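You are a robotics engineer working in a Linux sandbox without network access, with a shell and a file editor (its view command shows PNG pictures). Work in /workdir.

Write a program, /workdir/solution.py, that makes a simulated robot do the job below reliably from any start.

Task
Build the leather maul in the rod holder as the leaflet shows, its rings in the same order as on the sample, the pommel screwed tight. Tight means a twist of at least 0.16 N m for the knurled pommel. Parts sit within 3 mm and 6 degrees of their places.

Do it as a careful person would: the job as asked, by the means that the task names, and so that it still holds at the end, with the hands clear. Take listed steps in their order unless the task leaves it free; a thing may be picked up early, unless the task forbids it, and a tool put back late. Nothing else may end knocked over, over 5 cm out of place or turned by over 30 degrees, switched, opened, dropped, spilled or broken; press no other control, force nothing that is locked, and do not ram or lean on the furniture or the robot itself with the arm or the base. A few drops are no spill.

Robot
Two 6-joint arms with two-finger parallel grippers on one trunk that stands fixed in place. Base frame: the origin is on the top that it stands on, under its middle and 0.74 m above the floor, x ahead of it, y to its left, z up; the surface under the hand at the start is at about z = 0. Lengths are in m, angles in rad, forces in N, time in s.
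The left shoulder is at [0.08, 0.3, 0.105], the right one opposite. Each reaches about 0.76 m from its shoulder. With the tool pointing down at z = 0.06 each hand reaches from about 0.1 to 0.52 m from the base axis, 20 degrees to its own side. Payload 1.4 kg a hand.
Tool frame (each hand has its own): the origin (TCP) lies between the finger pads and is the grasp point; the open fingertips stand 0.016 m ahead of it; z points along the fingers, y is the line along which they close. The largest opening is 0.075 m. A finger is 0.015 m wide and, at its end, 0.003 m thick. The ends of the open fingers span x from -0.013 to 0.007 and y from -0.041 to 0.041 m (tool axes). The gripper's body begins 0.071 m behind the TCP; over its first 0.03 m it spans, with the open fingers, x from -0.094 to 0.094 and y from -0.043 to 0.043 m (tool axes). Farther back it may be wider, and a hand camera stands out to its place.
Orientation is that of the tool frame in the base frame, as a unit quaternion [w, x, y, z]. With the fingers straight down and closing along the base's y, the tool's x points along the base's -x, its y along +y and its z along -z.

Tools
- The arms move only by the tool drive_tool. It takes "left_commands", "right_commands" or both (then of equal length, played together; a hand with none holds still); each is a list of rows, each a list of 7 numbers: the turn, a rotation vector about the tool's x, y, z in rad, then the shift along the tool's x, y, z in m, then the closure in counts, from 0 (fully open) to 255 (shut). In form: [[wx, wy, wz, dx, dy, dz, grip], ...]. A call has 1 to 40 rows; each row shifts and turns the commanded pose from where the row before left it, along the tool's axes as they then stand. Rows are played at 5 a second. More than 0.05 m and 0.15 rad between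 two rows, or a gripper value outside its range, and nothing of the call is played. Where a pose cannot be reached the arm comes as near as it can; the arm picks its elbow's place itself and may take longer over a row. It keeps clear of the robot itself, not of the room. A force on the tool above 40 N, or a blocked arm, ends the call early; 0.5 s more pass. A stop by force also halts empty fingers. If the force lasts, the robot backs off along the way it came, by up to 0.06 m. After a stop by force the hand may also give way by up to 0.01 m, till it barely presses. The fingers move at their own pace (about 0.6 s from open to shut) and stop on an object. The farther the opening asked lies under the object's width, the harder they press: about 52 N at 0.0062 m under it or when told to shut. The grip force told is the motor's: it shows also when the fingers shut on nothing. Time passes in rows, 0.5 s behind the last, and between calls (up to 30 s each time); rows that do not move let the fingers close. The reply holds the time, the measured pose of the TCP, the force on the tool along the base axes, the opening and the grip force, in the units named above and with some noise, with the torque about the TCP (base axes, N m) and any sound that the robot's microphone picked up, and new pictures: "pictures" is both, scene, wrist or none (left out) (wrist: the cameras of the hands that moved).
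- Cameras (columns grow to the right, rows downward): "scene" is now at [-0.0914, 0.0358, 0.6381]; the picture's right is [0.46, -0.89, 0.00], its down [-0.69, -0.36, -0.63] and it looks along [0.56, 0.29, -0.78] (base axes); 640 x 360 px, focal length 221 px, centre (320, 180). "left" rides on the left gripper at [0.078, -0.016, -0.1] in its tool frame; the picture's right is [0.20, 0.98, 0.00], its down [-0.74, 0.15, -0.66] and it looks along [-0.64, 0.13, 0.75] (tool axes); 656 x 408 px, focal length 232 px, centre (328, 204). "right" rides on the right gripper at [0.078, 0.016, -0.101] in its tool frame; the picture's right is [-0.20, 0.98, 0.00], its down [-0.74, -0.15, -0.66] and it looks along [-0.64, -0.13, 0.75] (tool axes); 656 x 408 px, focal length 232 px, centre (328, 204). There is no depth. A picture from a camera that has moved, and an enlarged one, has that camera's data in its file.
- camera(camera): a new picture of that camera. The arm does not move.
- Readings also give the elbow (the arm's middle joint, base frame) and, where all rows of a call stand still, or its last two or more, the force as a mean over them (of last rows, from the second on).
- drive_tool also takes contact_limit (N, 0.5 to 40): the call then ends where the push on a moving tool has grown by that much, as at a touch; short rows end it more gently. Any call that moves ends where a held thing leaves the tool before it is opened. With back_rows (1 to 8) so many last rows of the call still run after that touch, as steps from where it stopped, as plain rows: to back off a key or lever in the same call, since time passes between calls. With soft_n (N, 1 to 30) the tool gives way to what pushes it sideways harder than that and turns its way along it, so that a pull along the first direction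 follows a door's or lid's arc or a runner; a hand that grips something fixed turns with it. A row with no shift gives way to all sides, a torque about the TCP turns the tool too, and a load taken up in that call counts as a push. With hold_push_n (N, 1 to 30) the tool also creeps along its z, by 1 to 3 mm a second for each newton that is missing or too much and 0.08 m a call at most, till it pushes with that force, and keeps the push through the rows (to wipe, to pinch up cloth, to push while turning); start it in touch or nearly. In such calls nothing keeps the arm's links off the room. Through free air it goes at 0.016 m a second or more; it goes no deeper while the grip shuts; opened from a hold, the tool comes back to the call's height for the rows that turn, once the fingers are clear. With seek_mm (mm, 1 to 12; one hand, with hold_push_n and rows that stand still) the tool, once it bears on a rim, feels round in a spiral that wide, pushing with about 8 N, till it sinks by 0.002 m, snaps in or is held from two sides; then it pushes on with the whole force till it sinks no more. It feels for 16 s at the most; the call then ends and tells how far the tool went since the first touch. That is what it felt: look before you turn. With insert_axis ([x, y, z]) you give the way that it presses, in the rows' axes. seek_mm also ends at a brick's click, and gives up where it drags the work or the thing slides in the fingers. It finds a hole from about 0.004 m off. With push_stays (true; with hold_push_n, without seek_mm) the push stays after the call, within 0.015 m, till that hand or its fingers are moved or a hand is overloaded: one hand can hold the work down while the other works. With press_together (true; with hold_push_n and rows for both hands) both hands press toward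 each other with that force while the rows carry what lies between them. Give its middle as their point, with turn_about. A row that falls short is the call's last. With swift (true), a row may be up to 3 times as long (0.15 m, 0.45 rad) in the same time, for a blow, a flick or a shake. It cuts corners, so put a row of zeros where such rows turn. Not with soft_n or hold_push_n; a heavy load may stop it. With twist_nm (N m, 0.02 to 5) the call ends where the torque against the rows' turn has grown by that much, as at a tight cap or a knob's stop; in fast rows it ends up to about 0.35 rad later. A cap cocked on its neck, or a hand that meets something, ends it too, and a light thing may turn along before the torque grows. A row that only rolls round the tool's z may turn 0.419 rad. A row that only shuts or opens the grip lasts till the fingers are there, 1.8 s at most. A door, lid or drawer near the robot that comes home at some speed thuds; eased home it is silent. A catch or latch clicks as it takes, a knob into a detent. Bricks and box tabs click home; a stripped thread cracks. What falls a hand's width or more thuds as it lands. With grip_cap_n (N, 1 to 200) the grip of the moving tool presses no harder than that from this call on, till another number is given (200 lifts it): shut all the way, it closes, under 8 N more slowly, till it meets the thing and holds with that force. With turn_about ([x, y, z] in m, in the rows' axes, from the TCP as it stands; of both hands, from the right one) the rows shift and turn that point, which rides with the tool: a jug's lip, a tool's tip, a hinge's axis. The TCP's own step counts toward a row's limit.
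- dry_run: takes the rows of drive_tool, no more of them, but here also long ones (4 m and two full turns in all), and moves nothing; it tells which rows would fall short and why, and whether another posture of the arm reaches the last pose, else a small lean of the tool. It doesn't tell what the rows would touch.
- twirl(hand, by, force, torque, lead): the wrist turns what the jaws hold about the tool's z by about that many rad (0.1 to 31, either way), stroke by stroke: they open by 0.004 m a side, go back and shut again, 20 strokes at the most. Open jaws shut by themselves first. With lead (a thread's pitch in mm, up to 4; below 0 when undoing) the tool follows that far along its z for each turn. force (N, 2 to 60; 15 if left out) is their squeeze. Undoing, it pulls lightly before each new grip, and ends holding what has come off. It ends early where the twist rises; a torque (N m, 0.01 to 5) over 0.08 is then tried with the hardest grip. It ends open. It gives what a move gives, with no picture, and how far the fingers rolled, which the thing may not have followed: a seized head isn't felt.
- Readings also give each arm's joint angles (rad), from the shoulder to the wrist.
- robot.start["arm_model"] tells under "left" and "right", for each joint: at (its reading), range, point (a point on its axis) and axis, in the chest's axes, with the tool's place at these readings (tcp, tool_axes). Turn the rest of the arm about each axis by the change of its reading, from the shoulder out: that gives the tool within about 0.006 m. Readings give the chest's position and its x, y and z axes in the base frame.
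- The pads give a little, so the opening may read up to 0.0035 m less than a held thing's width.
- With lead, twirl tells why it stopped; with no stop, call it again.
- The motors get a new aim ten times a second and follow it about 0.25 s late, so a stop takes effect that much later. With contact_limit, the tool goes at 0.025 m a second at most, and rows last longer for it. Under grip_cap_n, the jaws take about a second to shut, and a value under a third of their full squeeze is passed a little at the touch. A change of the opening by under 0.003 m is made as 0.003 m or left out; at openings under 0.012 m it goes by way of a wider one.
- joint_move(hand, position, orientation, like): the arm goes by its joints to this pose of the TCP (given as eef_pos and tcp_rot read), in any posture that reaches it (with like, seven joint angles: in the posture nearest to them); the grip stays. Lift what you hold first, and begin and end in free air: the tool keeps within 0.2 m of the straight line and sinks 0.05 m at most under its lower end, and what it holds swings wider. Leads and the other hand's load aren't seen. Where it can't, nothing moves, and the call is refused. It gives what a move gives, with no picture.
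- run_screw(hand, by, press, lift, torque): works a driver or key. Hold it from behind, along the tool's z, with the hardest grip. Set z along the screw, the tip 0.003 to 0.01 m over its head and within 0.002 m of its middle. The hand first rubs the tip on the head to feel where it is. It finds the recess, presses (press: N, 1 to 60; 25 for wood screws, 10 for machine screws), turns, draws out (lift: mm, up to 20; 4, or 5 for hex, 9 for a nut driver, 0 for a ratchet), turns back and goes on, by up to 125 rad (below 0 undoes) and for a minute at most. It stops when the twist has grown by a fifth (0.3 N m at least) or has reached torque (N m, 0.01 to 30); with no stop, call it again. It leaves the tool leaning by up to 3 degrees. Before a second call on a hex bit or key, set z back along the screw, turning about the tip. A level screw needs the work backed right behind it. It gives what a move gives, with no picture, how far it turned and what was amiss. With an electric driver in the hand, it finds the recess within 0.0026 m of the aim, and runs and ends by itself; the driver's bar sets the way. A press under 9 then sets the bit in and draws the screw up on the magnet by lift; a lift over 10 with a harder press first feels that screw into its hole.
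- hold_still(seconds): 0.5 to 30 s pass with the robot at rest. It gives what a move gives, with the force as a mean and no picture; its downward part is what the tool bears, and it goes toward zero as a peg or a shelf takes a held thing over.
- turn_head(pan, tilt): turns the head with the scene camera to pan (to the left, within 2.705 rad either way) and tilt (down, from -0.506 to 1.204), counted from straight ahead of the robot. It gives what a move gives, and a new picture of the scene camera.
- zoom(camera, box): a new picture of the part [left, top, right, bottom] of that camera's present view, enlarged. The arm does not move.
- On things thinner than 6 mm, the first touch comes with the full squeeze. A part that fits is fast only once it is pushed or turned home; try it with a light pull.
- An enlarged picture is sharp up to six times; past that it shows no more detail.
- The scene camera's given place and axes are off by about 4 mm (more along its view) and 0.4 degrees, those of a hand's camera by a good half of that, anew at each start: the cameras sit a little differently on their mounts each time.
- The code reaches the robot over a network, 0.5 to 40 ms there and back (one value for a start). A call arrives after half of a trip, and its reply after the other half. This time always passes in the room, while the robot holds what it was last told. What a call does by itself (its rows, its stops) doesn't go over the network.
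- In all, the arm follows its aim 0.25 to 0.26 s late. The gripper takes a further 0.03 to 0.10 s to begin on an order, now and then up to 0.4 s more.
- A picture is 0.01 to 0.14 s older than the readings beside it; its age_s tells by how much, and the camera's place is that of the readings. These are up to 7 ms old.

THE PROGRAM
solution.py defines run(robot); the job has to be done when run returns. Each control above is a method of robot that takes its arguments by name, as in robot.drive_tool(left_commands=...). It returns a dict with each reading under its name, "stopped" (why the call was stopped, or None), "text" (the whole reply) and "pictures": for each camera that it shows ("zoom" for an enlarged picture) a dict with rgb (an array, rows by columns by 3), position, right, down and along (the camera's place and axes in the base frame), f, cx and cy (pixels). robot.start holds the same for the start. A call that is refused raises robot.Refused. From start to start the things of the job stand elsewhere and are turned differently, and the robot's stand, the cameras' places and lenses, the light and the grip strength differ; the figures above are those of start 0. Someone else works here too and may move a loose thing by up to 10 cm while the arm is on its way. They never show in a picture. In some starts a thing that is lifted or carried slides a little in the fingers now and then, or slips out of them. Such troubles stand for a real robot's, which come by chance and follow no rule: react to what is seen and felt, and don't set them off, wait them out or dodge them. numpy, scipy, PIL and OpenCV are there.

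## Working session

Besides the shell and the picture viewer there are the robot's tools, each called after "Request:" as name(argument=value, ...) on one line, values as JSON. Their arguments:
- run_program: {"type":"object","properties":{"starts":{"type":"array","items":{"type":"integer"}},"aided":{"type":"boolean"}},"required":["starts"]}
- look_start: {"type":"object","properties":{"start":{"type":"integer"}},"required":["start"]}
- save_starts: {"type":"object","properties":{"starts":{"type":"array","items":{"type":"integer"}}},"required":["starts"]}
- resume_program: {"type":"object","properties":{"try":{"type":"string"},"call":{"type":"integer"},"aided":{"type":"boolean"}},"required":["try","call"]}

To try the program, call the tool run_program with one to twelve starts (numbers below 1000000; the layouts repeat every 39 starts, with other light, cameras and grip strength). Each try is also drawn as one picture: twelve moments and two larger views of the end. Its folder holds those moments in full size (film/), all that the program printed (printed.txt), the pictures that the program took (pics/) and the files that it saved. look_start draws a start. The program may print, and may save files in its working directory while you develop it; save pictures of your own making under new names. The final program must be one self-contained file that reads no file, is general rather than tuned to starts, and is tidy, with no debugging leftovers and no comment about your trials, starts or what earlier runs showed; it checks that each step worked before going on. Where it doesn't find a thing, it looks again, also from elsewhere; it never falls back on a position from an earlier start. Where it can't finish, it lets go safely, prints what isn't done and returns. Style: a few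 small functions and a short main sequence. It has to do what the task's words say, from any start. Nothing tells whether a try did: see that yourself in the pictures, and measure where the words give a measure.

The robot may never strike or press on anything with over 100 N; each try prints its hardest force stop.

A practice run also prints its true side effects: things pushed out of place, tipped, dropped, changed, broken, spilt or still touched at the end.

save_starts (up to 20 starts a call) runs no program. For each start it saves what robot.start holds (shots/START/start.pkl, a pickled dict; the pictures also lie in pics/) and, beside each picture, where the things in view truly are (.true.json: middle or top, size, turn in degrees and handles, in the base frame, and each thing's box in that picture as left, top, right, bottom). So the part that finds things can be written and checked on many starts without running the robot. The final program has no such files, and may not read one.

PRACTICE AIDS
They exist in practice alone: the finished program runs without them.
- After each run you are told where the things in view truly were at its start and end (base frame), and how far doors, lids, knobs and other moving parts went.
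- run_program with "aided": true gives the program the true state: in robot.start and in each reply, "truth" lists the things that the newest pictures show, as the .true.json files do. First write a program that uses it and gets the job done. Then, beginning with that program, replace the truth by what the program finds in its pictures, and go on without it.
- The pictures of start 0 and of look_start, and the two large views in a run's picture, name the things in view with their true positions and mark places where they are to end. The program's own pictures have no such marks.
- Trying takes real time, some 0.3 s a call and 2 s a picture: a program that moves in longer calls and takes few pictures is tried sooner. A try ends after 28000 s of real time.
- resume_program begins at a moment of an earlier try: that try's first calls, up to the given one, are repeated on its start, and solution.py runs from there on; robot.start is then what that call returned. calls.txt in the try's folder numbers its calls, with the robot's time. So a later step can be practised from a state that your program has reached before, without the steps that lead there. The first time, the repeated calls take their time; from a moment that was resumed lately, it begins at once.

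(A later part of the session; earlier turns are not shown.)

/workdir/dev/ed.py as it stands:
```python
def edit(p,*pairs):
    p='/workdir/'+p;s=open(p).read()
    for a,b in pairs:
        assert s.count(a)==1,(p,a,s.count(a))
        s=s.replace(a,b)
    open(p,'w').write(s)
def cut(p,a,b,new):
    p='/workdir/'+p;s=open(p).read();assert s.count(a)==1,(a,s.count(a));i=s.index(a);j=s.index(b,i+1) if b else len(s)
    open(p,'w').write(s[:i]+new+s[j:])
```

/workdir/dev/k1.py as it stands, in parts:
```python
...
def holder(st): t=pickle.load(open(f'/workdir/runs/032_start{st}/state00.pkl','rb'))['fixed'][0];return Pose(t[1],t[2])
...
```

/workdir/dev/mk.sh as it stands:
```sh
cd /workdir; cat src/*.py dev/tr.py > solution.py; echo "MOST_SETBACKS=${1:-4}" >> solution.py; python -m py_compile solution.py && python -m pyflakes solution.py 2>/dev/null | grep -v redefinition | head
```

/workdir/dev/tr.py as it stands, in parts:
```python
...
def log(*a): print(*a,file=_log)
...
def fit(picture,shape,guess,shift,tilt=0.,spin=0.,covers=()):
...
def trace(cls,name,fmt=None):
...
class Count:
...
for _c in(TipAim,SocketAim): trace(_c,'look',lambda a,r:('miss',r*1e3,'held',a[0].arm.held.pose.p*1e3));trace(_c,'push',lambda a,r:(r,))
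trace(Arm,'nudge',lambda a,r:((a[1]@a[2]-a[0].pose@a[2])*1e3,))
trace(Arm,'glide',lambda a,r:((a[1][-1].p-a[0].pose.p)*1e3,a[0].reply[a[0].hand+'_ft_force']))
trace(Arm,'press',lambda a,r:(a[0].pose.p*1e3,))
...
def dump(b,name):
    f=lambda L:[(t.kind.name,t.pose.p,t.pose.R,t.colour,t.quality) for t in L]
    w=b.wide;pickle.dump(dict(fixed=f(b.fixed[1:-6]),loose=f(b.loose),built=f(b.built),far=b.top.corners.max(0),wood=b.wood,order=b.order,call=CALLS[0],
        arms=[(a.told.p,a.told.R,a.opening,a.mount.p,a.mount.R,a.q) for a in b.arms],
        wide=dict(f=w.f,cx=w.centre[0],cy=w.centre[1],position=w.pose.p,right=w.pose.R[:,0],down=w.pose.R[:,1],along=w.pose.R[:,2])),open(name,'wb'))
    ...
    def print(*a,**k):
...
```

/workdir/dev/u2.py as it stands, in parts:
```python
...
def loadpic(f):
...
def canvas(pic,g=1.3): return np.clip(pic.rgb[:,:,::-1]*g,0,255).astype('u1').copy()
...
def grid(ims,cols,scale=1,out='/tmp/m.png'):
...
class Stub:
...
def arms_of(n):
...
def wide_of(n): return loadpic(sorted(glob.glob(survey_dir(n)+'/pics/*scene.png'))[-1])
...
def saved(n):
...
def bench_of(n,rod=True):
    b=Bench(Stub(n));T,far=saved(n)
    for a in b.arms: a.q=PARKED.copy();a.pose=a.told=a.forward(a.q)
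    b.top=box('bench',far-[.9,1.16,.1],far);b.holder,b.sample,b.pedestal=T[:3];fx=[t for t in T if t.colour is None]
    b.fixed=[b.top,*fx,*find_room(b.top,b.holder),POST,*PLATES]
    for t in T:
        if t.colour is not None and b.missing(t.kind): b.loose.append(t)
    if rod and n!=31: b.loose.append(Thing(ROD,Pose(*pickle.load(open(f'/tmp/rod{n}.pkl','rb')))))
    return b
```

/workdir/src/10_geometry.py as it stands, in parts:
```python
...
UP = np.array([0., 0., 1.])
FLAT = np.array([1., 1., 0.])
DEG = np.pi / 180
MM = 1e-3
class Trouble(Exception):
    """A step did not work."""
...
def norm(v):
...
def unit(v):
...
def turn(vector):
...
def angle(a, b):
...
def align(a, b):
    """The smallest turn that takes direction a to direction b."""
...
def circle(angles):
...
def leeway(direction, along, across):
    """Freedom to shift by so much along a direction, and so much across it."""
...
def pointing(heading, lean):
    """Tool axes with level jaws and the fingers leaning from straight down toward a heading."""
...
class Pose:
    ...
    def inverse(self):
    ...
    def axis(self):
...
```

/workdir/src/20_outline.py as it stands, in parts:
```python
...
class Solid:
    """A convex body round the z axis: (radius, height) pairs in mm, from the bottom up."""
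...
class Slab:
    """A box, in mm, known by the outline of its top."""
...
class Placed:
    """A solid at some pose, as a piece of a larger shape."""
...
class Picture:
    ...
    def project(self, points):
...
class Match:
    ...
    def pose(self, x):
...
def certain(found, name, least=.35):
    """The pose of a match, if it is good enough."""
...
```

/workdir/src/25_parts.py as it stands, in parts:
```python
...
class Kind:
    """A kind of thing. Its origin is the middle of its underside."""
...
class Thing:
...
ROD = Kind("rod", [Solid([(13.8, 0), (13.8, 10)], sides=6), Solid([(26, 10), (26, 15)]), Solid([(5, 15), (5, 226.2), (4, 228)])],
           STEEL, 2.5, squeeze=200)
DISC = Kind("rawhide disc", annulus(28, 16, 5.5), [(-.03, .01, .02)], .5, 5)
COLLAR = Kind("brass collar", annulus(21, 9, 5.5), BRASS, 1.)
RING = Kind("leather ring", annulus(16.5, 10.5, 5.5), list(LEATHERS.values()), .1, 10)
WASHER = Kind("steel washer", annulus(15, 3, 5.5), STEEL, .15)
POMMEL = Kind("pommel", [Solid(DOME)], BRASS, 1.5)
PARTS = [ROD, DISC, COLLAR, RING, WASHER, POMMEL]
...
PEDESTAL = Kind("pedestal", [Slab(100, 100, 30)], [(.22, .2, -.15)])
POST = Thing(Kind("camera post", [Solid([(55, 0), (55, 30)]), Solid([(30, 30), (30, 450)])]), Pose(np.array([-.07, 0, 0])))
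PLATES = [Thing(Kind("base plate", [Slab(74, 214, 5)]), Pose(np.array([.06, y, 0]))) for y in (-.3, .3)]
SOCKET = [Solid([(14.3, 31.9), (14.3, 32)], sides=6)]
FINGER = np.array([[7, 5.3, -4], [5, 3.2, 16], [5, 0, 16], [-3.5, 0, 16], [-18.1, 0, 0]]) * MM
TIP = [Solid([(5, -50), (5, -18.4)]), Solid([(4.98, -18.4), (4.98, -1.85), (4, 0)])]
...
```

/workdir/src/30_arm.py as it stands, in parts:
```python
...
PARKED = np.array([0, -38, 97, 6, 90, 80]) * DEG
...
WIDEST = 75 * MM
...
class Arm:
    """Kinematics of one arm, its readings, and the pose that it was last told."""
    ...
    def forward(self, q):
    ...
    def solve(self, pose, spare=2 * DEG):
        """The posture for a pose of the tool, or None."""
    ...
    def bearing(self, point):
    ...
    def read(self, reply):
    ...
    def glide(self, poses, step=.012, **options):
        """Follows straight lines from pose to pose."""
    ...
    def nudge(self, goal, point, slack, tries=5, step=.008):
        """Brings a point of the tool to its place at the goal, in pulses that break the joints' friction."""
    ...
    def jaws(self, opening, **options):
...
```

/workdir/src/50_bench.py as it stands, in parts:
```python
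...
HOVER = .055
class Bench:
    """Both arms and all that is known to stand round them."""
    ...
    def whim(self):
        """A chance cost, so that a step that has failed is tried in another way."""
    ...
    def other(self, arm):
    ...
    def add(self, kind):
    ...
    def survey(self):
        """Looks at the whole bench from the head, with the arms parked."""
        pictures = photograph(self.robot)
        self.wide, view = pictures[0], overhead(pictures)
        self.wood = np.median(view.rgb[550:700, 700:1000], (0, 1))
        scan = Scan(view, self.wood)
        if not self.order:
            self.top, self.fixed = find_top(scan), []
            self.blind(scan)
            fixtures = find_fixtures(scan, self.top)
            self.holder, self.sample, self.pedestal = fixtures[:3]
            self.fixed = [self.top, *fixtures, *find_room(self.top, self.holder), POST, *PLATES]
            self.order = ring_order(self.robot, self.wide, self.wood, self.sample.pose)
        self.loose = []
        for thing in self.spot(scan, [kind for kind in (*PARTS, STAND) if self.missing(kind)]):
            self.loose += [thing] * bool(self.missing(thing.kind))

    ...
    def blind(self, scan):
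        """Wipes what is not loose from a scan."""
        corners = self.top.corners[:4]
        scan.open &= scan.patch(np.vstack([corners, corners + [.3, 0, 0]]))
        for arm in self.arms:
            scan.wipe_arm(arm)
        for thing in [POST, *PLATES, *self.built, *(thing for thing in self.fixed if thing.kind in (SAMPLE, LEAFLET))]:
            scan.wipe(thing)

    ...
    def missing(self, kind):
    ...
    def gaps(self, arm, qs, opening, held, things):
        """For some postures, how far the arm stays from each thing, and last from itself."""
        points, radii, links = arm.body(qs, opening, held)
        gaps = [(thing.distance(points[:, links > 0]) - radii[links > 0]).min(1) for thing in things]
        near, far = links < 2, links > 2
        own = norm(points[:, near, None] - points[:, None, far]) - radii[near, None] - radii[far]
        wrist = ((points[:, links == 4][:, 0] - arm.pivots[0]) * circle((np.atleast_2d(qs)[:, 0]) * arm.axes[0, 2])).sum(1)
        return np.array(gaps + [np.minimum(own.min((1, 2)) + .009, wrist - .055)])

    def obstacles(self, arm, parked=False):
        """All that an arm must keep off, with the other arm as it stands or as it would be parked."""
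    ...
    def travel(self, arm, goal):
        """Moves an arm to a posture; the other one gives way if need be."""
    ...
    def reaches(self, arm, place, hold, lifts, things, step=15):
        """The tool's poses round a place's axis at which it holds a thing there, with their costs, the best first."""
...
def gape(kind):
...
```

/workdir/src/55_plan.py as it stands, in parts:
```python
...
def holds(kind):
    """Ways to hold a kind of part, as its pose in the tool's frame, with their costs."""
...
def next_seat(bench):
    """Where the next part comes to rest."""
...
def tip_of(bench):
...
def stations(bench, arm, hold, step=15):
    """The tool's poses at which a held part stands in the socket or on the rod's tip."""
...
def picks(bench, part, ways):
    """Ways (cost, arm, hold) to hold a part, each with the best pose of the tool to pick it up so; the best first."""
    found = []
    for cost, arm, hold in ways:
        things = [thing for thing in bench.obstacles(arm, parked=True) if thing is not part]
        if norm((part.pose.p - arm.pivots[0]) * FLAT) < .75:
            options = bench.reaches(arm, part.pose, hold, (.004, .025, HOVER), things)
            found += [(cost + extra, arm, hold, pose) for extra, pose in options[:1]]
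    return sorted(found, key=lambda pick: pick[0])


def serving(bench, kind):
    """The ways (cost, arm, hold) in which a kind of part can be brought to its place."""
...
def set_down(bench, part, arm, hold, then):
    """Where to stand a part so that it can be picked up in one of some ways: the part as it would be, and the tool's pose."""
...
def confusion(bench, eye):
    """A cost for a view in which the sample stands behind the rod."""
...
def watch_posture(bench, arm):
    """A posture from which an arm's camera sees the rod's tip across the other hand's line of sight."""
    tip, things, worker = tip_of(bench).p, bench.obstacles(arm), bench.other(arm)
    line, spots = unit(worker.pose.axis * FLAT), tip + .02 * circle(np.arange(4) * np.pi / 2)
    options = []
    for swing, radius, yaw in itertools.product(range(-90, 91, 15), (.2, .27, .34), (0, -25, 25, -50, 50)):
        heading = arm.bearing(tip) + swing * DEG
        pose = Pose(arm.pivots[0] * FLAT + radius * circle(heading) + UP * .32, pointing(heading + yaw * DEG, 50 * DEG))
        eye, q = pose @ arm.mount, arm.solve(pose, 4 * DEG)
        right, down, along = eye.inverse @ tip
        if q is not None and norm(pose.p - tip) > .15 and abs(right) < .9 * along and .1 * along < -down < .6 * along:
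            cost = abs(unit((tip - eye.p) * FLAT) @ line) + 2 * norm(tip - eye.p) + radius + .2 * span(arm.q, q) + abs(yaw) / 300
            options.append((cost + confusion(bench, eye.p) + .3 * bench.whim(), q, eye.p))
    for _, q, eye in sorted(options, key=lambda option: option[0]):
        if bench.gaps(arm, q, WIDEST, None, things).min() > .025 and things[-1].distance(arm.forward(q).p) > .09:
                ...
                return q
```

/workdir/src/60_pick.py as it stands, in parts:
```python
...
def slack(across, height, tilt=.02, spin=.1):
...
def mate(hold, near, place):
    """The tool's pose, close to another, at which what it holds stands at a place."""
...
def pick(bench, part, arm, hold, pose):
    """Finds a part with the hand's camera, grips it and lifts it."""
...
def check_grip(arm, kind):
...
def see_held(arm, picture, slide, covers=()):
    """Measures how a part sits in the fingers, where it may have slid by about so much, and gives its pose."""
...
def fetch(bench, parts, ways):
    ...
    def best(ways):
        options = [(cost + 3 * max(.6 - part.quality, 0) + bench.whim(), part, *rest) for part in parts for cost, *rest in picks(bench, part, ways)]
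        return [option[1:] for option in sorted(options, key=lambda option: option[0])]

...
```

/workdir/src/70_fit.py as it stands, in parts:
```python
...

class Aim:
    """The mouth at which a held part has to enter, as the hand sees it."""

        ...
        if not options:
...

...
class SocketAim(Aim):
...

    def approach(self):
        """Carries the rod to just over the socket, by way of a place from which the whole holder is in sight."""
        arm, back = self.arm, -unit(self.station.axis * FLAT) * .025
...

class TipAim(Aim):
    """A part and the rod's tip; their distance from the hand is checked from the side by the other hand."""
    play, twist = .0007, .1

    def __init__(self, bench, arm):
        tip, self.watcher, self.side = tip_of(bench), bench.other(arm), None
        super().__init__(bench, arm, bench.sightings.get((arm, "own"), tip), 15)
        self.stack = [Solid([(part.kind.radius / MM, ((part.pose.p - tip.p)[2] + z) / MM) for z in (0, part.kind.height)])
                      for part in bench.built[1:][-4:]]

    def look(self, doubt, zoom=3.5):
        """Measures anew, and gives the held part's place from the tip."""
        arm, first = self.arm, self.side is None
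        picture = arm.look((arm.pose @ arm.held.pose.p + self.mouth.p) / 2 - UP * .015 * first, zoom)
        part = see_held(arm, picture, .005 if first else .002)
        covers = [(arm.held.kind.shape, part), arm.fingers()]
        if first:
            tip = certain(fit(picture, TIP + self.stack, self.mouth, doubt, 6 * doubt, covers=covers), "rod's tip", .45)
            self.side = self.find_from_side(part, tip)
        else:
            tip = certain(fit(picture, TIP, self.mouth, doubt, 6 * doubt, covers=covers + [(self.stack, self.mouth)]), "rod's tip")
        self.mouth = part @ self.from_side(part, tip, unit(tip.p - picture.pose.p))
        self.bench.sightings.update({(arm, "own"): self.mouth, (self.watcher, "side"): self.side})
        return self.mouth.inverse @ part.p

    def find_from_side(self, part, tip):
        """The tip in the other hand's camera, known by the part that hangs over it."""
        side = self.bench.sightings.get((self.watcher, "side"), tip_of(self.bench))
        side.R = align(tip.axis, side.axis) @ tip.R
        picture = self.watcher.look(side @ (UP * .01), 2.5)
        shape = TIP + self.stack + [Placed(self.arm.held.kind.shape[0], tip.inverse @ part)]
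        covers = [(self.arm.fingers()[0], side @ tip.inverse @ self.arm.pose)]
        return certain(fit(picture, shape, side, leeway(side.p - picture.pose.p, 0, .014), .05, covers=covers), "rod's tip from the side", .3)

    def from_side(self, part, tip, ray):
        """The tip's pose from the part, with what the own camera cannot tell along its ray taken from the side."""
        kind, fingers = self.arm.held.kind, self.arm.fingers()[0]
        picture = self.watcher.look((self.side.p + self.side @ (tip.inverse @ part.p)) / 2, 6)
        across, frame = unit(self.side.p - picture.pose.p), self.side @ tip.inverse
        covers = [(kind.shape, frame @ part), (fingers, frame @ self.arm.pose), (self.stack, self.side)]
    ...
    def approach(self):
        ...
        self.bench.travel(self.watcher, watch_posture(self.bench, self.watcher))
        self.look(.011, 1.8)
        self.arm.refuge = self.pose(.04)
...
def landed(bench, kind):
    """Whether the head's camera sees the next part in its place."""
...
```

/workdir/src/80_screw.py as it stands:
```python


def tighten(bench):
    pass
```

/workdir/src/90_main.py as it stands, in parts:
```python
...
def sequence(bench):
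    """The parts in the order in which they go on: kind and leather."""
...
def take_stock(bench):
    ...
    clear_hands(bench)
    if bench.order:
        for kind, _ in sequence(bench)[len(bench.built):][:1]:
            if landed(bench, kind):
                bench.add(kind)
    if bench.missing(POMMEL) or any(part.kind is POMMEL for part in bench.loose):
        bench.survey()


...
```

View /tmp/m.png

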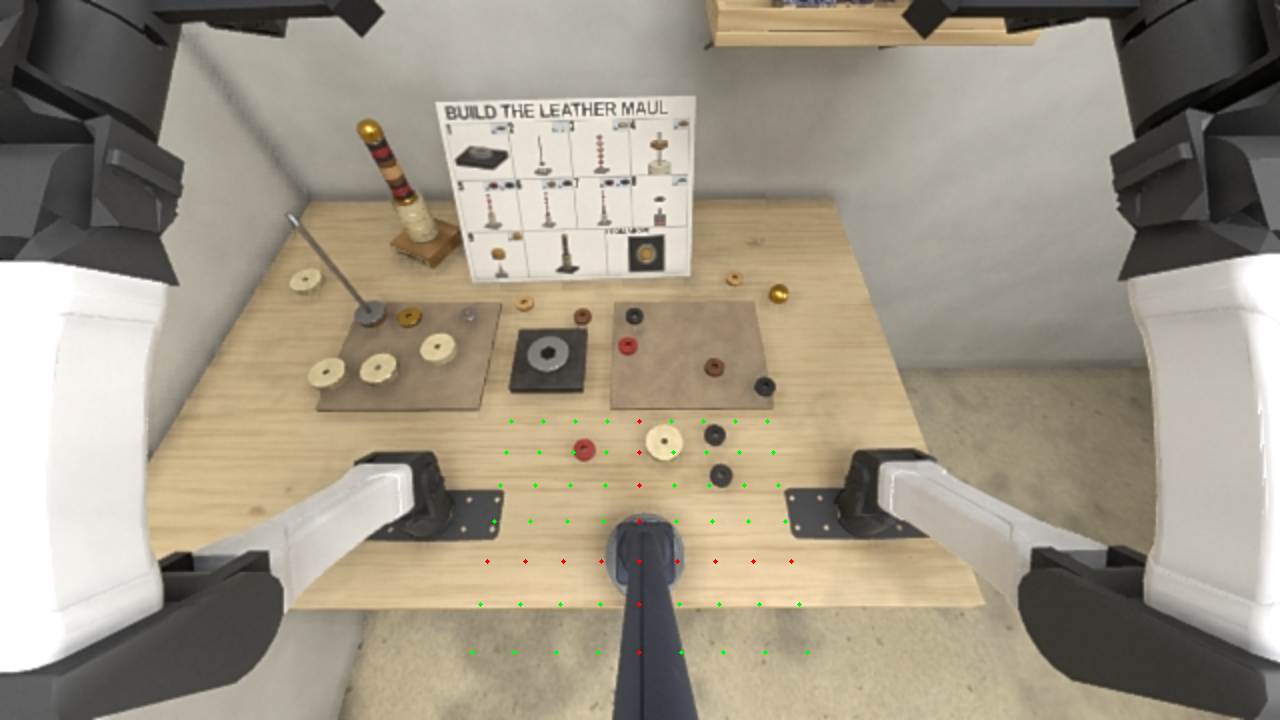

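```bash
cd /workdir/dev; python - <<'E'
from u2 import *
ims=[]
for n in(0,1,5,9,20,30):
    w=wide_of(n);im=cv2.resize(canvas(w,1.4),None,fx=3,fy=3,interpolation=cv2.INTER_CUBIC)
    for x in np.arange(-.1,.11,.05):
        for y in np.arange(-.1,.11,.05): cv2.circle(im,tuple((w.project(np.array([x,y,0]))*3).astype(int)),2,(0,0,255) if abs(x)<.01 or abs(y)<.01 else (0,255,0),-1)
    ims.append(im[660:,760:1160]);print(n,w.pose.p,w.f)
p=loadpic(glob.glob('/workdir/runs/034_start158/pics/*zoom.png')[0])
grid(ims,3)
E
ls ../runs/030_start160/pics | head -30
```

```text
0 [-0.09  0.    0.63] 226.1
1 [-0.09  0.    0.63] 244.3
5 [-0.09  0.    0.63] 268.9
9 [-0.09 -0.    0.63] 284.5
20 [-0.09  0.    0.63] 274.0
30 [-0.09  0.    0.63] 242.7
000_left.json
000_left.png
000_right.json
000_right.png
000_scene.json
000_scene.png
004_scene.json
004_scene.png
005_zoom.json
005_zoom.png
006_zoom.json
006_zoom.png
007_zoom.json
007_zoom.png
008_zoom.json
008_zoom.png
009_zoom.json
009_zoom.png
010_zoom.json
010_zoom.png
011_zoom.json
011_zoom.png
012_zoom.json
012_zoom.png
013_zoom.json
013_zoom.png
016_left.json
016_left.png
017_zoom.json
017_zoom.png
```

View /tmp/m.png

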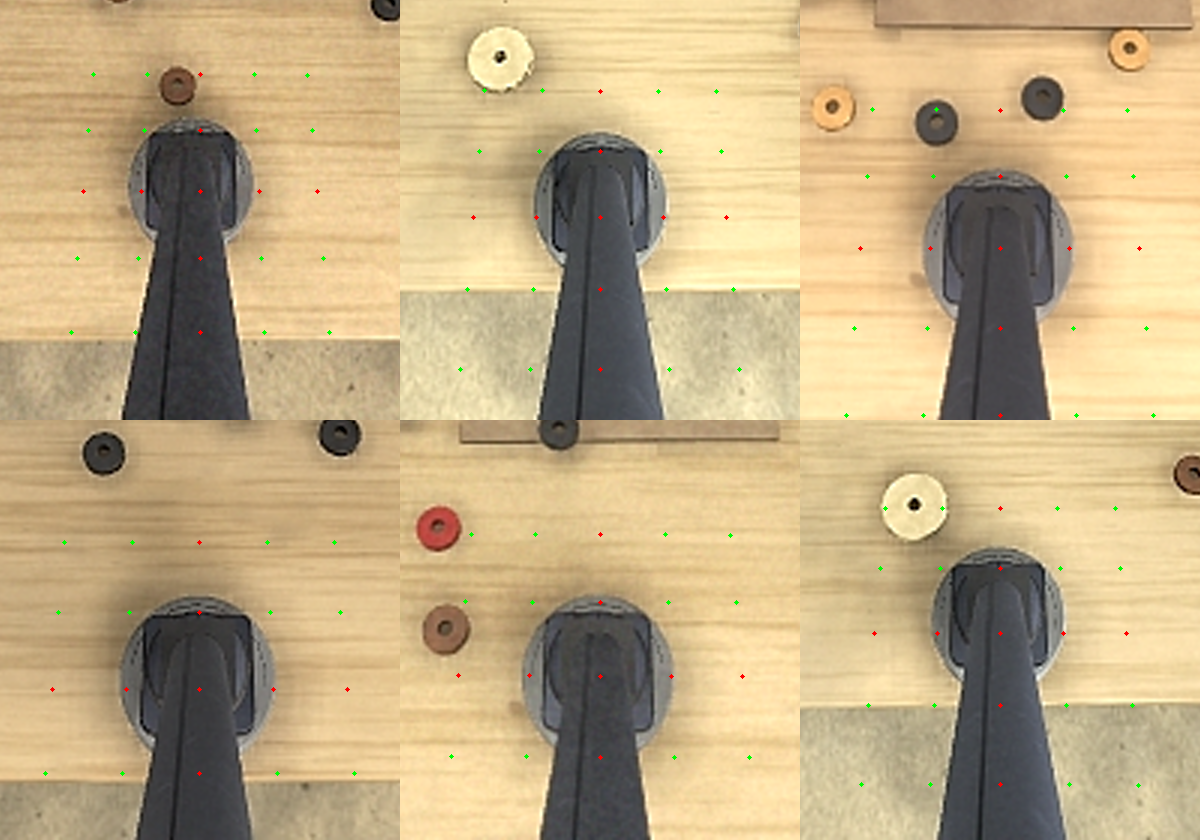

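View /workdir/runs/034_start158/film.png

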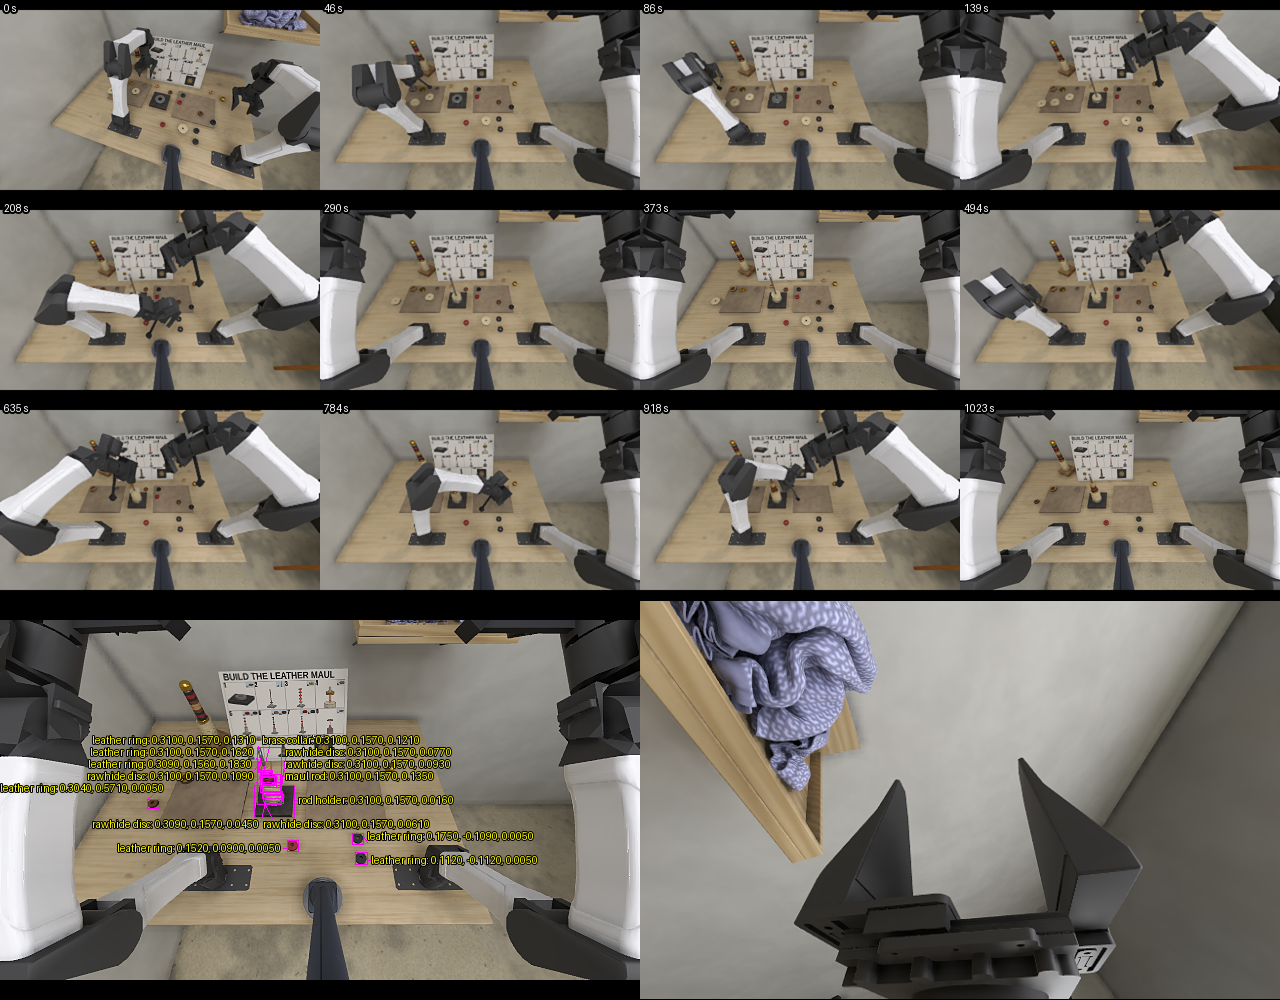

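```bash
cd /workdir/dev
python - <<'E'
from ed import *
cut('src/25_parts.py','POST = Thing(','SOCKET = ','''MOUNTS = [Thing(Kind("post's foot", [Solid([(55, 0), (55, 70)])]), Pose(np.zeros(3))),
          Thing(Kind("camera post", [Solid([(32, 0), (32, 450)])]), Pose(np.zeros(3), turn([0, -.29, 0]))),
          *(Thing(Kind("base plate", [Slab(74, 214, 5)]), Pose(np.array([.06, y, 0]))) for y in (-.3, .3))]
''')
edit('src/50_bench.py',('self.holder), POST, *PLATES]','self.holder), *MOUNTS]'),('[POST, *PLATES, *self.built','[*MOUNTS, *self.built'))
E
sed -i 's/POST,\*PLATES/*MOUNTS/' u2.py rp.py *.py; sed -i 's/fixed\[1:-6\]/fixed[1:-7]/' tr.py
cat > s6.py <<'E'
from rp import *
import re
# gaps to own body and mounts of all picks that were tried in runs
for d in sorted(glob.glob('/workdir/runs/03[234]*start*')):
    if not os.path.exists(d+'/log.txt'): continue
    b=Bench(Stub(int(d.split('start')[1])%39));L=open(d+'/log.txt').read().split('  PICK ')[1:];seen=set()
    for t in L:
        h=t.split('\n')[0];v=[float(x) for x in re.findall(r'-?[\d.]+',h)];arm=b.arms[h.startswith('right')];R=pointing(v[4]*DEG,v[3]*DEG)
        if v[5]>30 or h[:18] in seen: continue
        seen.add(h[:18]);pose=Pose(np.array(v[:3])*MM-R@np.array(v[5:8])*MM,R);qs=[arm.solve(pose+UP*z) for z in(0,.03,.055)]
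        if any(q is None for q in qs): continue
        g=b.gaps(arm,np.array(qs),.075,None,MOUNTS[:2]).min(1)*1e3;bad="robot's body" in t.split('jaws')[0]
        if bad or g.min()<45: print(d[-12:],h[:50],'BAD' if bad else '',g)
E
python s6.py
```

```text
033_start157 right [124.55  86.87   0.  ] lean 40 heading 75 [   [  0.74  33.51 154.04]
033_start164 left [251.27 202.39   9.  ] lean 40 heading 0 [ 7.  [129.91 159.45  38.48]
033_start164 left [326.57 247.65   9.  ] lean 45 heading -15 [   [225.54 231.06  36.71]
033_start165 left [253.99 480.24   9.  ] lean 40 heading 45 [ 7  [220.57 147.2   37.39]
033_start165 left [253.86 301.32   9.  ] lean 40 heading 30 [ 7  [170.55 199.79  30.47]
034_start157 right [124.55  86.87   0.  ] lean 40 heading 75 [   [  0.74  33.51 154.04]
034_start157 right [ 251.3  -474.34    9.  ] lean 40 heading -4  [219.57 142.75  32.25]
034_start158 left [160.81 -36.3    0.  ] lean 40 heading -45 [  BAD [-13.32  18.53 145.25]
034_start164 left [326.48 247.69   9.  ] lean 40 heading -15 [   [226.38 232.05  40.76]
034_start164 left [292.37 393.58   9.  ] lean 40 heading 30 [ 7  [220.98 173.36  30.3 ]
034_start164 left [192.02 359.48   4.95] lean 48 heading -24 [  BAD [204.67 108.51   9.96]
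034_start164 left [191.98 359.47   4.95] lean 48 heading -24 [  BAD [204.66 108.52   9.92]
034_start164 left [191.97 359.47   4.95] lean 48 heading -24 [  BAD [204.67 108.52   9.92]
034_start164 left [191.96 359.47   4.95] lean 48 heading -24 [  BAD [204.67 108.53   9.91]
034_start165 left [254.02 480.18   9.  ] lean 40 heading 45 [ 7  [220.57 147.2   37.38]
034_start165 left [253.86 301.31   9.  ] lean 40 heading 30 [ 7  [170.54 199.78  30.48]
034_start165 left [147.33 403.07   0.  ] lean 40 heading 105 [  BAD [219.81 177.24   4.93]
034_start165 left [147.3  403.09   0.  ] lean 40 heading 105 [  BAD [219.8  177.19   4.93]
034_start165 left [147.31 403.07   0.  ] lean 45 heading 105 [  BAD [222.61 197.59   3.73]
034_start165 left [147.34 403.01   0.  ] lean 40 heading 105 [  BAD [219.82 177.32   4.89]
034_start165 left [147.32 403.01   0.  ] lean 40 heading 105 [  BAD [219.82 177.3    4.88]
```

```bash
cd /workdir/dev; ls /tmp/*.pkl | wc -l; ls /tmp/*.pkl | sed 's/[0-9]\+/N/' | sort | uniq -c; cat f1.py; cat sv.py; cat all.sh; cat ph.py
```

```text
79
     39 /tmp/fixN.pkl
     39 /tmp/rodN.pkl
      1 /tmp/views.pkl
from u2 import *
import time
for n in map(int,sys.argv[1:]):
    t0=time.time();b=bench_of(n);o=['H%s'%b.holder.pose.p[:2]];W=set()
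    for kind in PARTS:
        ways=sorted(serving(b,kind),key=lambda w:w[0]);s=kind.name[-3:]+':'
        if not ways: o.append(s+'NOSERVE');continue
        for part in [p for p in b.loose if p.kind is kind]:
            P=picks(b,part,ways)
            if P:
                c,a,h,p=P[0];s+=a.hand[0]
                if kind is not ROD:
                    a.pose=stations(b,a,h)[0][1]+UP*.04;a.q=a.solve(a.pose);w=b.other(a);q=watch_posture(b,w)
                    if q is None: s+='!'
                    else: e=(w.forward(q)@w.mount).p;d=tip_of(b).p-e;W.add('%s%d/%d'%(w.hand[0],round(angle(d*FLAT,a.pose.axis*FLAT)/DEG,-1),round(norm(d)*100,-1)))
                    a.q=PARKED.copy()
            else:
                P=picks(b,part,[(c,a,h) for a in b.arms for c,h in holds(kind)]);b.loose.remove(part)
                ok=any(next(set_downs(b,a,h,ways),None) for c,a,h,p in P[:4]);b.loose.append(part)
                s+=P[0][1].hand[0].upper() if ok else '(%s %s %d)'%('noplace' if P else 'nopick',part.pose.p,angle(part.pose.axis,UP)/DEG)
            b.loose.remove(part)
            if kind is not POMMEL: b.built.append(Thing(kind,next_seat(b)))
        if not b.built: b.built.append(Thing(ROD,next_seat(b)))
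        o.append(s)
    print(n,*o,*sorted(W),'%.0fs'%(time.time()-t0),flush=True)
# runs the real survey on saved pictures; saves /tmp/svN.pkl
from u2 import *
import time
for n in map(int,sys.argv[1:]):
    t0=time.time();b=Bench(Stub(n));b.arms=parked_arms(n);view=view_of(n)
    import u2;u2.photograph=lambda r:[None];u2.overhead=lambda p:view;u2.ring_order=lambda *a:['x']
    _spot=Bench.spot;S=[]
    def spot(self,scan,kinds): S.extend(_spot(self,scan,kinds));return S
    b.spot=lambda scan,kinds:spot(b,scan,kinds)
    try: b.survey()
    except Trouble as e: print(n,e);continue
    TT=truth_of(n);H=np.array([t['centre'] for t in TT if t['name']=='rod holder'][0])*FLAT;off=b.holder.pose.p-H;o=[]
    for m in [t for t in b.fixed if t.kind is MAT]:
        d=(m.pose.p-b.holder.pose.p)*1e3
        if abs(d[0]-22)>16 or abs(abs(d[1])-234)>9 or m.quality<.4: o.append('M%s %.2f'%(d.round(),m.quality))
    for kind in(*PARTS,STAND):
        Q=[round(float(p.quality),2) for p in S if p.kind is kind]+[0]*11;o+=['%s %s/%s'%(kind.name[-4:],Q[kind.count-1],Q[kind.count])]*(Q[kind.count-1]<.55 or Q[kind.count]>.42)
    L=sorted(leather(p.colour) for p in b.loose if p.kind is RING);c=[L.count(k) for k in('black','red','brown','tan')]
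    if c!=[4,2,2,2]: o.append(str(c))
    for t in TT:
        if t['name'] in('rawhide disc','brass collar','leather ring','maul rod'):
            p=min(b.loose,key=lambda p:norm(p.middle-off-t['centre']));d=p.middle-off-t['centre'];tl=angle(p.pose.axis,UP)/DEG;tt=min(t['tilt'],180-t['tilt'])
            if p.kind.name not in t['name'] or norm(d)>.013 or abs(min(tl,180-tl)-tt)>8: o.append('!%s %s t%d: %s t%d'%(t['name'][-4:],t['centre'],tt,(d*1e3).round(),tl))
    o and print(n,*o,flush=True)
    pickle.dump(([(t.kind.name,t.pose.p,t.pose.R,t.quality,t.colour) for t in b.fixed[1:-6]+[s for s in S if s.kind is not ROD]],b.top.corners.max(0)),open(f'/tmp/fix{n}.pkl','wb'))
    for r in S:
        if r.kind is ROD: pickle.dump((r.pose.p,r.pose.R),open(f'/tmp/rod{n}.pkl','wb'))
export OMP_NUM_THREADS=1; (python $1 $(seq 0 19) > /tmp/a.txt 2>&1 &  python $1 $(seq 20 38) > /tmp/b.txt 2>&1; wait); cat /tmp/a.txt /tmp/b.txt | tr -s ' ' | tr -d ',' | sed 's/\b0\././g'
# shows the doubtful finds of the saved surveys
from u2 import *
ims=[];lo,hi=float(sys.argv[1]),float(sys.argv[2]);names=sys.argv[3].split(',')
for n in range(39):
    T,far=saved(n);v=None
    for kind in(DISC,COLLAR,RING,WASHER,POMMEL,STAND):
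        P=sorted([t for t in T if t.kind is kind],key=lambda t:-t.quality)
        for k,t in enumerate(P):
            if kind.name[-4:] in names and (k>=kind.count and t.quality>lo or k<kind.count and t.quality<hi) and len(ims)<int(sys.argv[4]):
                v=v or view_of(n);ims.append(crop(draw(canvas(v),v,kind.shape,t.pose),v.project(t.middle),50,1.3,'%d %s%s %.2f'%(n,kind.name[-4:],'+'*(k>=kind.count),t.quality)))
grid(ims,11)
```

```bash
cd /workdir/dev; sed -i 's/fixed\[1:-6\]/fixed[1:-7]/' sv.py; python - <<'E'
from ed import *
edit('src/50_bench.py',('own.min((1, 2)) + .009','own.min((1, 2)) - .008'))
edit('src/55_plan.py',('''            options = bench.reaches(arm, part.pose, hold, (.004, .025, HOVER), things)
            found += [(cost + extra, arm, hold, pose) for extra, pose in options[:1]]
''','''            options = bench.reaches(arm, part.pose, hold, (.004, .025, HOVER), things)
            found += sorted(((cost + extra + bench.whim(), arm, hold, pose) for extra, pose in options), key=lambda pick: pick[0])[:1]
'''))
edit('src/60_pick.py',(' + bench.whim(), part, *rest)',', part, *rest)'))
E
cat > t1.py <<'E'
from u2 import *
for n in map(int,sys.argv[1:]):
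    b=bench_of(n);b.loose=[];o=[]
    for arm in b.arms:
        s=arm.hand[0]+' r%.2f'%norm((b.holder.pose.p-arm.pivots[0])*FLAT)
        for lean in(30,35,40,45,50,60,70,80):
            R=pointing(0,lean*DEG);hold=Thing(POMMEL,Pose(np.array([-.002,0,.005])-R@FINGER[2],R).inverse)
            H=[]
            for z in(.233,.246):
                O=b.reaches(arm,Pose(b.holder.pose.p+UP*z),hold,(0,),b.obstacles(arm,True),5)
                H.append({round(np.arctan2(*p.axis[1::-1])/DEG) for _,p in O})
            h=np.array(sorted(H[0]&H[1]));runs=np.split(h,np.flatnonzero(np.diff(h)>6)+1)
            s+=' %d:%d'%(lean,max(np.ptp(r) if len(r) else 0 for r in runs))
        o.append(s)
    print(n,b.holder.pose.p[:2],*o,sep=' | ')
E
python t1.py 0 1 2 3 4 6 8 9 22; python -c "
from u2 import *
a=arms_of(0)[0];print(a.range/DEG)
print(sorted(round(saved(n)[0][0].pose.p[1]*1e3) for n in range(39)))"
```

```text
0 | [0.26 0.22] | l r0.22 30:0 35:0 40:5 45:40 50:55 60:65 70:65 80:20 | r r0.56 30:0 35:0 40:0 45:0 50:0 60:40 70:85 80:110
1 | [ 0.31 -0.14] | l r0.51 30:0 35:0 40:0 45:0 50:0 60:70 70:100 80:120 | r r0.30 30:0 35:0 40:45 45:65 50:75 60:90 70:95 80:100
2 | [0.31 0.15] | l r0.29 30:0 35:0 40:45 45:65 50:75 60:90 70:95 80:95 | r r0.51 30:0 35:0 40:0 45:0 50:0 60:70 70:100 80:120
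3 | [0.31 0.11] | l r0.32 30:0 35:0 40:45 45:65 50:85 60:95 70:105 80:105 | r r0.48 30:0 35:0 40:0 45:0 50:45 60:85 70:110 80:125
4 | [0.32 0.16] | l r0.29 30:0 35:0 40:45 45:65 50:75 60:90 70:95 80:95 | r r0.53 30:0 35:0 40:0 45:0 50:0 60:60 70:95 80:115
6 | [0.31 0.15] | l r0.29 30:0 35:0 40:45 45:65 50:75 60:90 70:95 80:95 | r r0.52 30:0 35:0 40:0 45:0 50:0 60:70 70:100 80:115
8 | [0.31 0.06] | l r0.35 30:0 35:0 40:50 45:70 50:80 60:100 70:110 80:110 | r r0.43 30:0 35:0 40:0 45:50 50:75 60:100 70:110 80:120
9 | [0.31 0.16] | l r0.29 30:0 35:0 40:40 45:60 50:80 60:90 70:90 80:100 | r r0.52 30:0 35:0 40:0 45:0 50:0 60:65 70:95 80:115
22 | [ 0.31 -0.04] | l r0.42 30:0 35:0 40:15 45:60 50:80 60:100 70:115 80:120 | r r0.36 30:0 35:0 40:45 45:70 50:85 60:100 70:110 80:115
[[-148.  173.]
 [ -88.  118.]
 [   2.  175.]
 [ -88.   88.]
 [   2.  178.]
 [-118.  118.]]
[-142, -142, -139, -38, -38, 57, 60, 60, 104, 107, 108, 109, 114, 149, 152, 154, 154, 156, 157, 157, 157, 157, 158, 158, 159, 160, 163, 164, 167, 204, 206, 207, 208, 208, 209, 210, 212, 213, 217]
```

```bash
cd /workdir/dev; python - <<'E'
from ed import *
cut('src/70_fit.py','class TipAim(Aim):','    def approach(self):\n        """Carries the part to just over the tip','''class TipAim(Aim):
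    """A part and the rod's tip; their distance from the hand is checked from the side by the other hand."""
    play, twist = .0007, .1

    def __init__(self, bench, arm):
        tip, self.watcher = tip_of(bench), bench.other(arm)
        super().__init__(bench, arm, bench.sightings.get((arm, "own"), tip), 15)
        self.side, self.stack = bench.sightings.get((self.watcher, "side"), tip), stack(bench.built[1:], tip)

    def look(self, doubt, first=False):
        """Measures anew, and gives the held part's place from the tip."""
        arm = self.arm
        picture = arm.look((arm.pose @ arm.held.pose.p + self.mouth.p) / 2 - UP * .015 * first, 1.8 if first else 3.5)
        part = see_held(arm, picture, .005 if first else .002)
        covers = [(arm.held.kind.shape, part), arm.fingers()] + [(self.stack, self.mouth)] * (not first)
        tip = certain(fit(picture, TIP + self.stack * first, self.mouth, doubt, 6 * doubt, covers=covers), "rod's tip")
        self.mouth = part @ self.from_side(part, tip, unit(tip.p - picture.pose.p), first)
        self.bench.sightings.update({(arm, "own"): self.mouth, (self.watcher, "side"): self.side})
        return self.mouth.inverse @ part.p

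    def from_side(self, part, tip, ray, first):
        """The tip's pose from the part, with what the own camera cannot tell along its ray taken from the side."""
        kind, fingers = self.arm.held.kind, [Placed(self.arm.fingers()[0][0], self.arm.held.pose.inverse)]
        side = Pose(self.side.p, align(tip.axis, self.side.axis) @ tip.R)
        guess, ray = side @ tip.inverse @ part, side.R @ tip.R.T @ ray
        picture = self.watcher.look((side.p + guess @ (UP * kind.height)) / 2, 2.5 if first else 6)
        covers, sight = [self.watcher.fingers()], side.p - picture.pose.p
        if first:
            seen = fit(picture, kind.shape + fingers, guess, .014, .05, .05, covers)
        else:
            seen = fit(picture, kind.shape, guess, leeway(sight, .003, .0015), (0, .03), covers=[(fingers, guess)])
        seen = certain(seen, f"{kind.name} from the side", .25)
        side += seen.p - guess.p
        shift = np.transpose([ray * .0025, unit(np.cross(UP, sight)) * .0005, UP * .0005]) * (1 + first)
        covers = [(kind.shape + fingers, seen)] + [(self.stack, side)] * (not first)
        self.side = certain(fit(picture, TIP + self.stack * first, side, shift, .015 * (1 + first), covers=covers), "rod's tip from the side", .3)
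        return seen.inverse @ self.side

''')
edit('src/70_fit.py',('self.look(.011, 1.8)','self.look(.011, True)'),('''class Aim:
''','''def stack(parts, origin):
    """The top of a stack of parts as plain cylinders, measured from an origin."""
    return [Solid([(part.kind.radius / MM, ((part.pose.p - origin.p)[2] + z) / MM) for z in (0, part.kind.height)]) for part in parts[-4:]]


class Aim:
'''),('covers, sight = [self.watcher.fingers()], side.p - picture.pose.p','sight = side.p - picture.pose.p'),('.014, .05, .05, covers)','.014, .05, .05)'))
edit('src/55_plan.py',('''    for swing, radius, yaw in itertools.product(range(-90, 91, 15), (.2, .27, .34), (0, -25, 25, -50, 50)):
        heading = arm.bearing(tip) + swing * DEG
        pose = Pose(arm.pivots[0] * FLAT + radius * circle(heading) + UP * .32, pointing(heading + yaw * DEG, 50 * DEG))
        eye, q = pose @ arm.mount, arm.solve(pose, 4 * DEG)
        right, down, along = eye.inverse @ tip
        if q is not None and norm(pose.p - tip) > .15 and abs(right) < .9 * along and .1 * along < -down < .6 * along:
''','''    for swing, radius, yaw, lean in itertools.product(range(-90, 91, 15), (.2, .27, .34), (0, -25, 25, -50, 50), (55, 65)):
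        heading = arm.bearing(tip) + swing * DEG
        pose = Pose(arm.pivots[0] * FLAT + radius * circle(heading) + UP * .32, pointing(heading + yaw * DEG, lean * DEG))
        eye = pose @ arm.mount
        right, down, along = eye.inverse @ tip
        in_view = abs(right) < .9 * along and .2 * along + .06 < -down < .85 * along - .04
        q = arm.solve(pose, 4 * DEG) if in_view and norm(pose.p - tip) > .14 else None
        if q is not None:
'''))
edit('src/90_main.py',('''    if bench.order:
        for kind, _ in sequence(bench)[len(bench.built):][:1]:
            if landed(bench, kind):
                bench.add(kind)
    if bench.missing(POMMEL) or any(part.kind is POMMEL for part in bench.loose):
        bench.survey()
''','''    bench.built = [part for part in bench.built if part.kind is not POMMEL]
    if bench.order:
        kind, _ = sequence(bench)[len(bench.built)]
        if landed(bench, kind):
            bench.add(kind)
    if len(bench.built) < len(sequence(bench)):
        bench.survey()
'''))
open('/workdir/src/80_screw.py','w').write('''

# ---------------------------------------------------------------- screwing the pommel down

TWIST = .25
MOST_STROKES = 70


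def longest_stroke(bench):
    """The arm and the hold that can turn the pommel farthest, and the tool's poses at the start, middle and end of that turn."""
    options, pommel = [], bench.built[-1]
    for arm, lean in itertools.product(bench.arms, (50, 60, 70)):
        R = pointing(0, lean * DEG)
        hold = Thing(POMMEL, Pose(UP * .012 - R @ [0, 0, .008], R).inverse)
        things = [thing for thing in bench.obstacles(arm, parked=True) if thing not in (pommel, bench.built[0])]
        poses = [pose for _, pose in bench.reaches(arm, pommel.pose, hold, (0, .015), things, 5)]
        poses.sort(key=lambda pose: -np.arctan2(pose.axis[1], pose.axis[0]))
        breaks = [k for k in range(1, len(poses)) if angle(poses[k].axis, poses[k - 1].axis) > 6 * DEG]
        for run in np.split(np.array(poses), breaks):
            options += [(len(run) - lean / 5 + 2 * bench.whim(), arm, hold, run)] * (len(run) > 6)
    if not options:
        raise Trouble("the pommel cannot be turned")
    _, arm, hold, run = max(options, key=lambda option: option[0])
    return arm, hold, list(run[[1, len(run) // 2, -2]])


class Strokes:
    """Clockwise strokes of one hand round the pommel's axis."""

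    def __init__(self, bench):
        self.bench, self.gap, self.stack = bench, .006, stack(bench.built[:-1], bench.built[-1].pose)
        self.arm, self.hold, self.poses = longest_stroke(bench)

    def look(self, k, doubt, zoom=3):
        """Finds the pommel and its gap to the washer, and centres the k-th pose on it; the later poses shift along."""
        arm, guess = self.arm, self.poses[k] @ self.hold.pose
        picture = arm.look(guess.p, zoom)
        pommel = certain(fit(picture, POMMEL.shape, guess, doubt, covers=[arm.fingers()]), "pommel on the rod")
        covers, shift = [arm.fingers(), (POMMEL.shape, pommel)], leeway(guess.axis, doubt / 2, .0005)
        top = certain(fit(picture, self.stack, pommel + guess.axis * -self.gap, shift, 5 * doubt, covers=covers), "washer under the pommel")
        self.gap, shift = (top.inverse @ pommel.p)[2], pommel.p - guess.p
        self.poses = [mate(self.hold, pose, Pose(pose @ self.hold.pose.p + shift, top.R)) if j <= k else pose + shift * (k == 0)
                      for j, pose in enumerate(self.poses)]

    def approach(self):
        """Lowers the open fingers round the pommel at the stroke's end, and measures the stroke on the way to its start."""
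        arm = self.arm
        arm.opening = WIDEST
        self.bench.travel(arm, arm.solve(self.poses[2] + UP * HOVER))
        self.look(2, .011, 1.8)
        for k in (2, 1, 0):
            arm.refuge = self.poses[k] + UP * HOVER
            arm.glide([self.poses[k]])
            self.look(k, .004)

    def turn(self):
        """Grips, turns, lets go and goes back. Tells whether the pommel resisted."""
        arm, resisted = self.arm, False
        arm.nudge(self.poses[0], self.hold.middle, slack(1.5, 2, .03), 2)
        arm.jaws(0, grip_cap_n=POMMEL.squeeze)
        check_grip(arm, POMMEL)
        try:
            arm.glide(self.poses[1:], twist_nm=TWIST)
        except Stopped:
            resisted = True
        arm.jaws(gape(POMMEL))
        arm.glide(self.poses[:1], .0135)
        self.look(0, .002)
        return resisted


def tighten(bench):
    """Turns the pommel down until it sits on the washer and has resisted twice running."""
    strokes, resisted = Strokes(bench), 0
    strokes.approach()
    for _ in range(MOST_STROKES):
        resisted = (resisted + 1) * strokes.turn()
        if resisted >= 2 and strokes.gap < .0015:
            return
    raise Trouble("the pommel does not come tight")
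''')
edit('dev/tr.py',("trace(Arm,'nudge'","trace(Strokes,'look',lambda a,r:('gap %.2f'%(a[0].gap*1e3),(a[0].poses[a[1]]@a[0].hold.pose.p)*1e3,a[0].hold.pose.inverse@a[0].arm.pose.inverse@a[0].poses[a[1]]@a[0].hold.pose.p*1e3));trace(Strokes,'turn',lambda a,r:(r,))\ntrace(Arm,'nudge'"),
 ("a[0].reply[a[0].hand+'_ft_force']))","a[0].reply[a[0].hand+'_ft_force'],a[0].reply[a[0].hand+'_torque']))"))
E
cat > f1.py <<'E'
from u2 import *
import time
for n in map(int,sys.argv[1:]):
    t0=time.time();b=bench_of(n);o=[];W=set()
    for kind in PARTS:
        ways=serving(b,kind);s=kind.name[-3:]+':'
        if not ways: o.append(s+'NOSERVE');continue
        L=[p for p in b.loose if p.kind is kind]
        while L:
            O=sorted([(c,part,a,h) for part in L for c,a,h,p in picks(b,part,ways)[:1]],key=lambda t:t[0]) if kind is not RING else [(c,L[0],a,h) for c,a,h,p in picks(b,L[0],ways)[:1]]
            if O:
                c,part,a,h=O[0];s+=a.hand[0]
                if kind is not ROD and (len(L)==1 or a.hand[0] not in s[4:-1]):
                    a.pose=min(stations(b,a,h),key=lambda t:t[0]+confusion(b,(t[1]@a.mount).p))[1]+UP*.04;a.q=a.solve(a.pose);w=b.other(a);q=watch_posture(b,w)
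                    if q is None: s+='!'
                    else: e=(w.forward(q)@w.mount).p;d=tip_of(b).p-e;W.add('%s%d/%d'%(w.hand[0],round(angle(d*FLAT,a.pose.axis*FLAT)/DEG,-1),round(norm(d)*100/5)*5))
                    a.q=PARKED.copy()
            else:
                part=L[0];P=picks(b,part,[(c,a,h) for a in b.arms for c,h in holds(kind)])
                ok=any(set_down(b,part,a,h,ways) for c,a,h,p in P[:8])
                s+=P[0][1].hand[0].upper() if ok else '(%s %s %d)'%('noplace' if P else 'nopick',part.pose.p,angle(part.pose.axis,UP)/DEG)
            b.loose.remove(part);L.remove(part)
            if kind is not POMMEL: b.built.append(Thing(kind,next_seat(b)))
        if not b.built: b.built.append(Thing(ROD,next_seat(b)))
        if any(c in s[4:] for c in 'LR(!'): o.append(s)
    b.built=b.built[:1]
    for k in[DISC]*5+[COLLAR]+[RING]*10+[WASHER,POMMEL]: b.add(k)
    a,h,P=longest_stroke(b);o.append('T%s %d@%d'%(a.hand[0],angle(P[0].axis*FLAT,P[2].axis*FLAT)/DEG+.5,angle(P[0].axis,-UP)/DEG+.5))
    print(n,*o,*sorted(W),'%.0fs'%(time.time()-t0),flush=True)
E
sh mk.sh 6; timeout 300 python f1.py 0 1
```

```text
0 rod:L Tr 80@70 r90/35 4s
1 isc:rrrrL lar:L ing:rrrrrrLrrr Tl 100@70 l100/30 8s
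```

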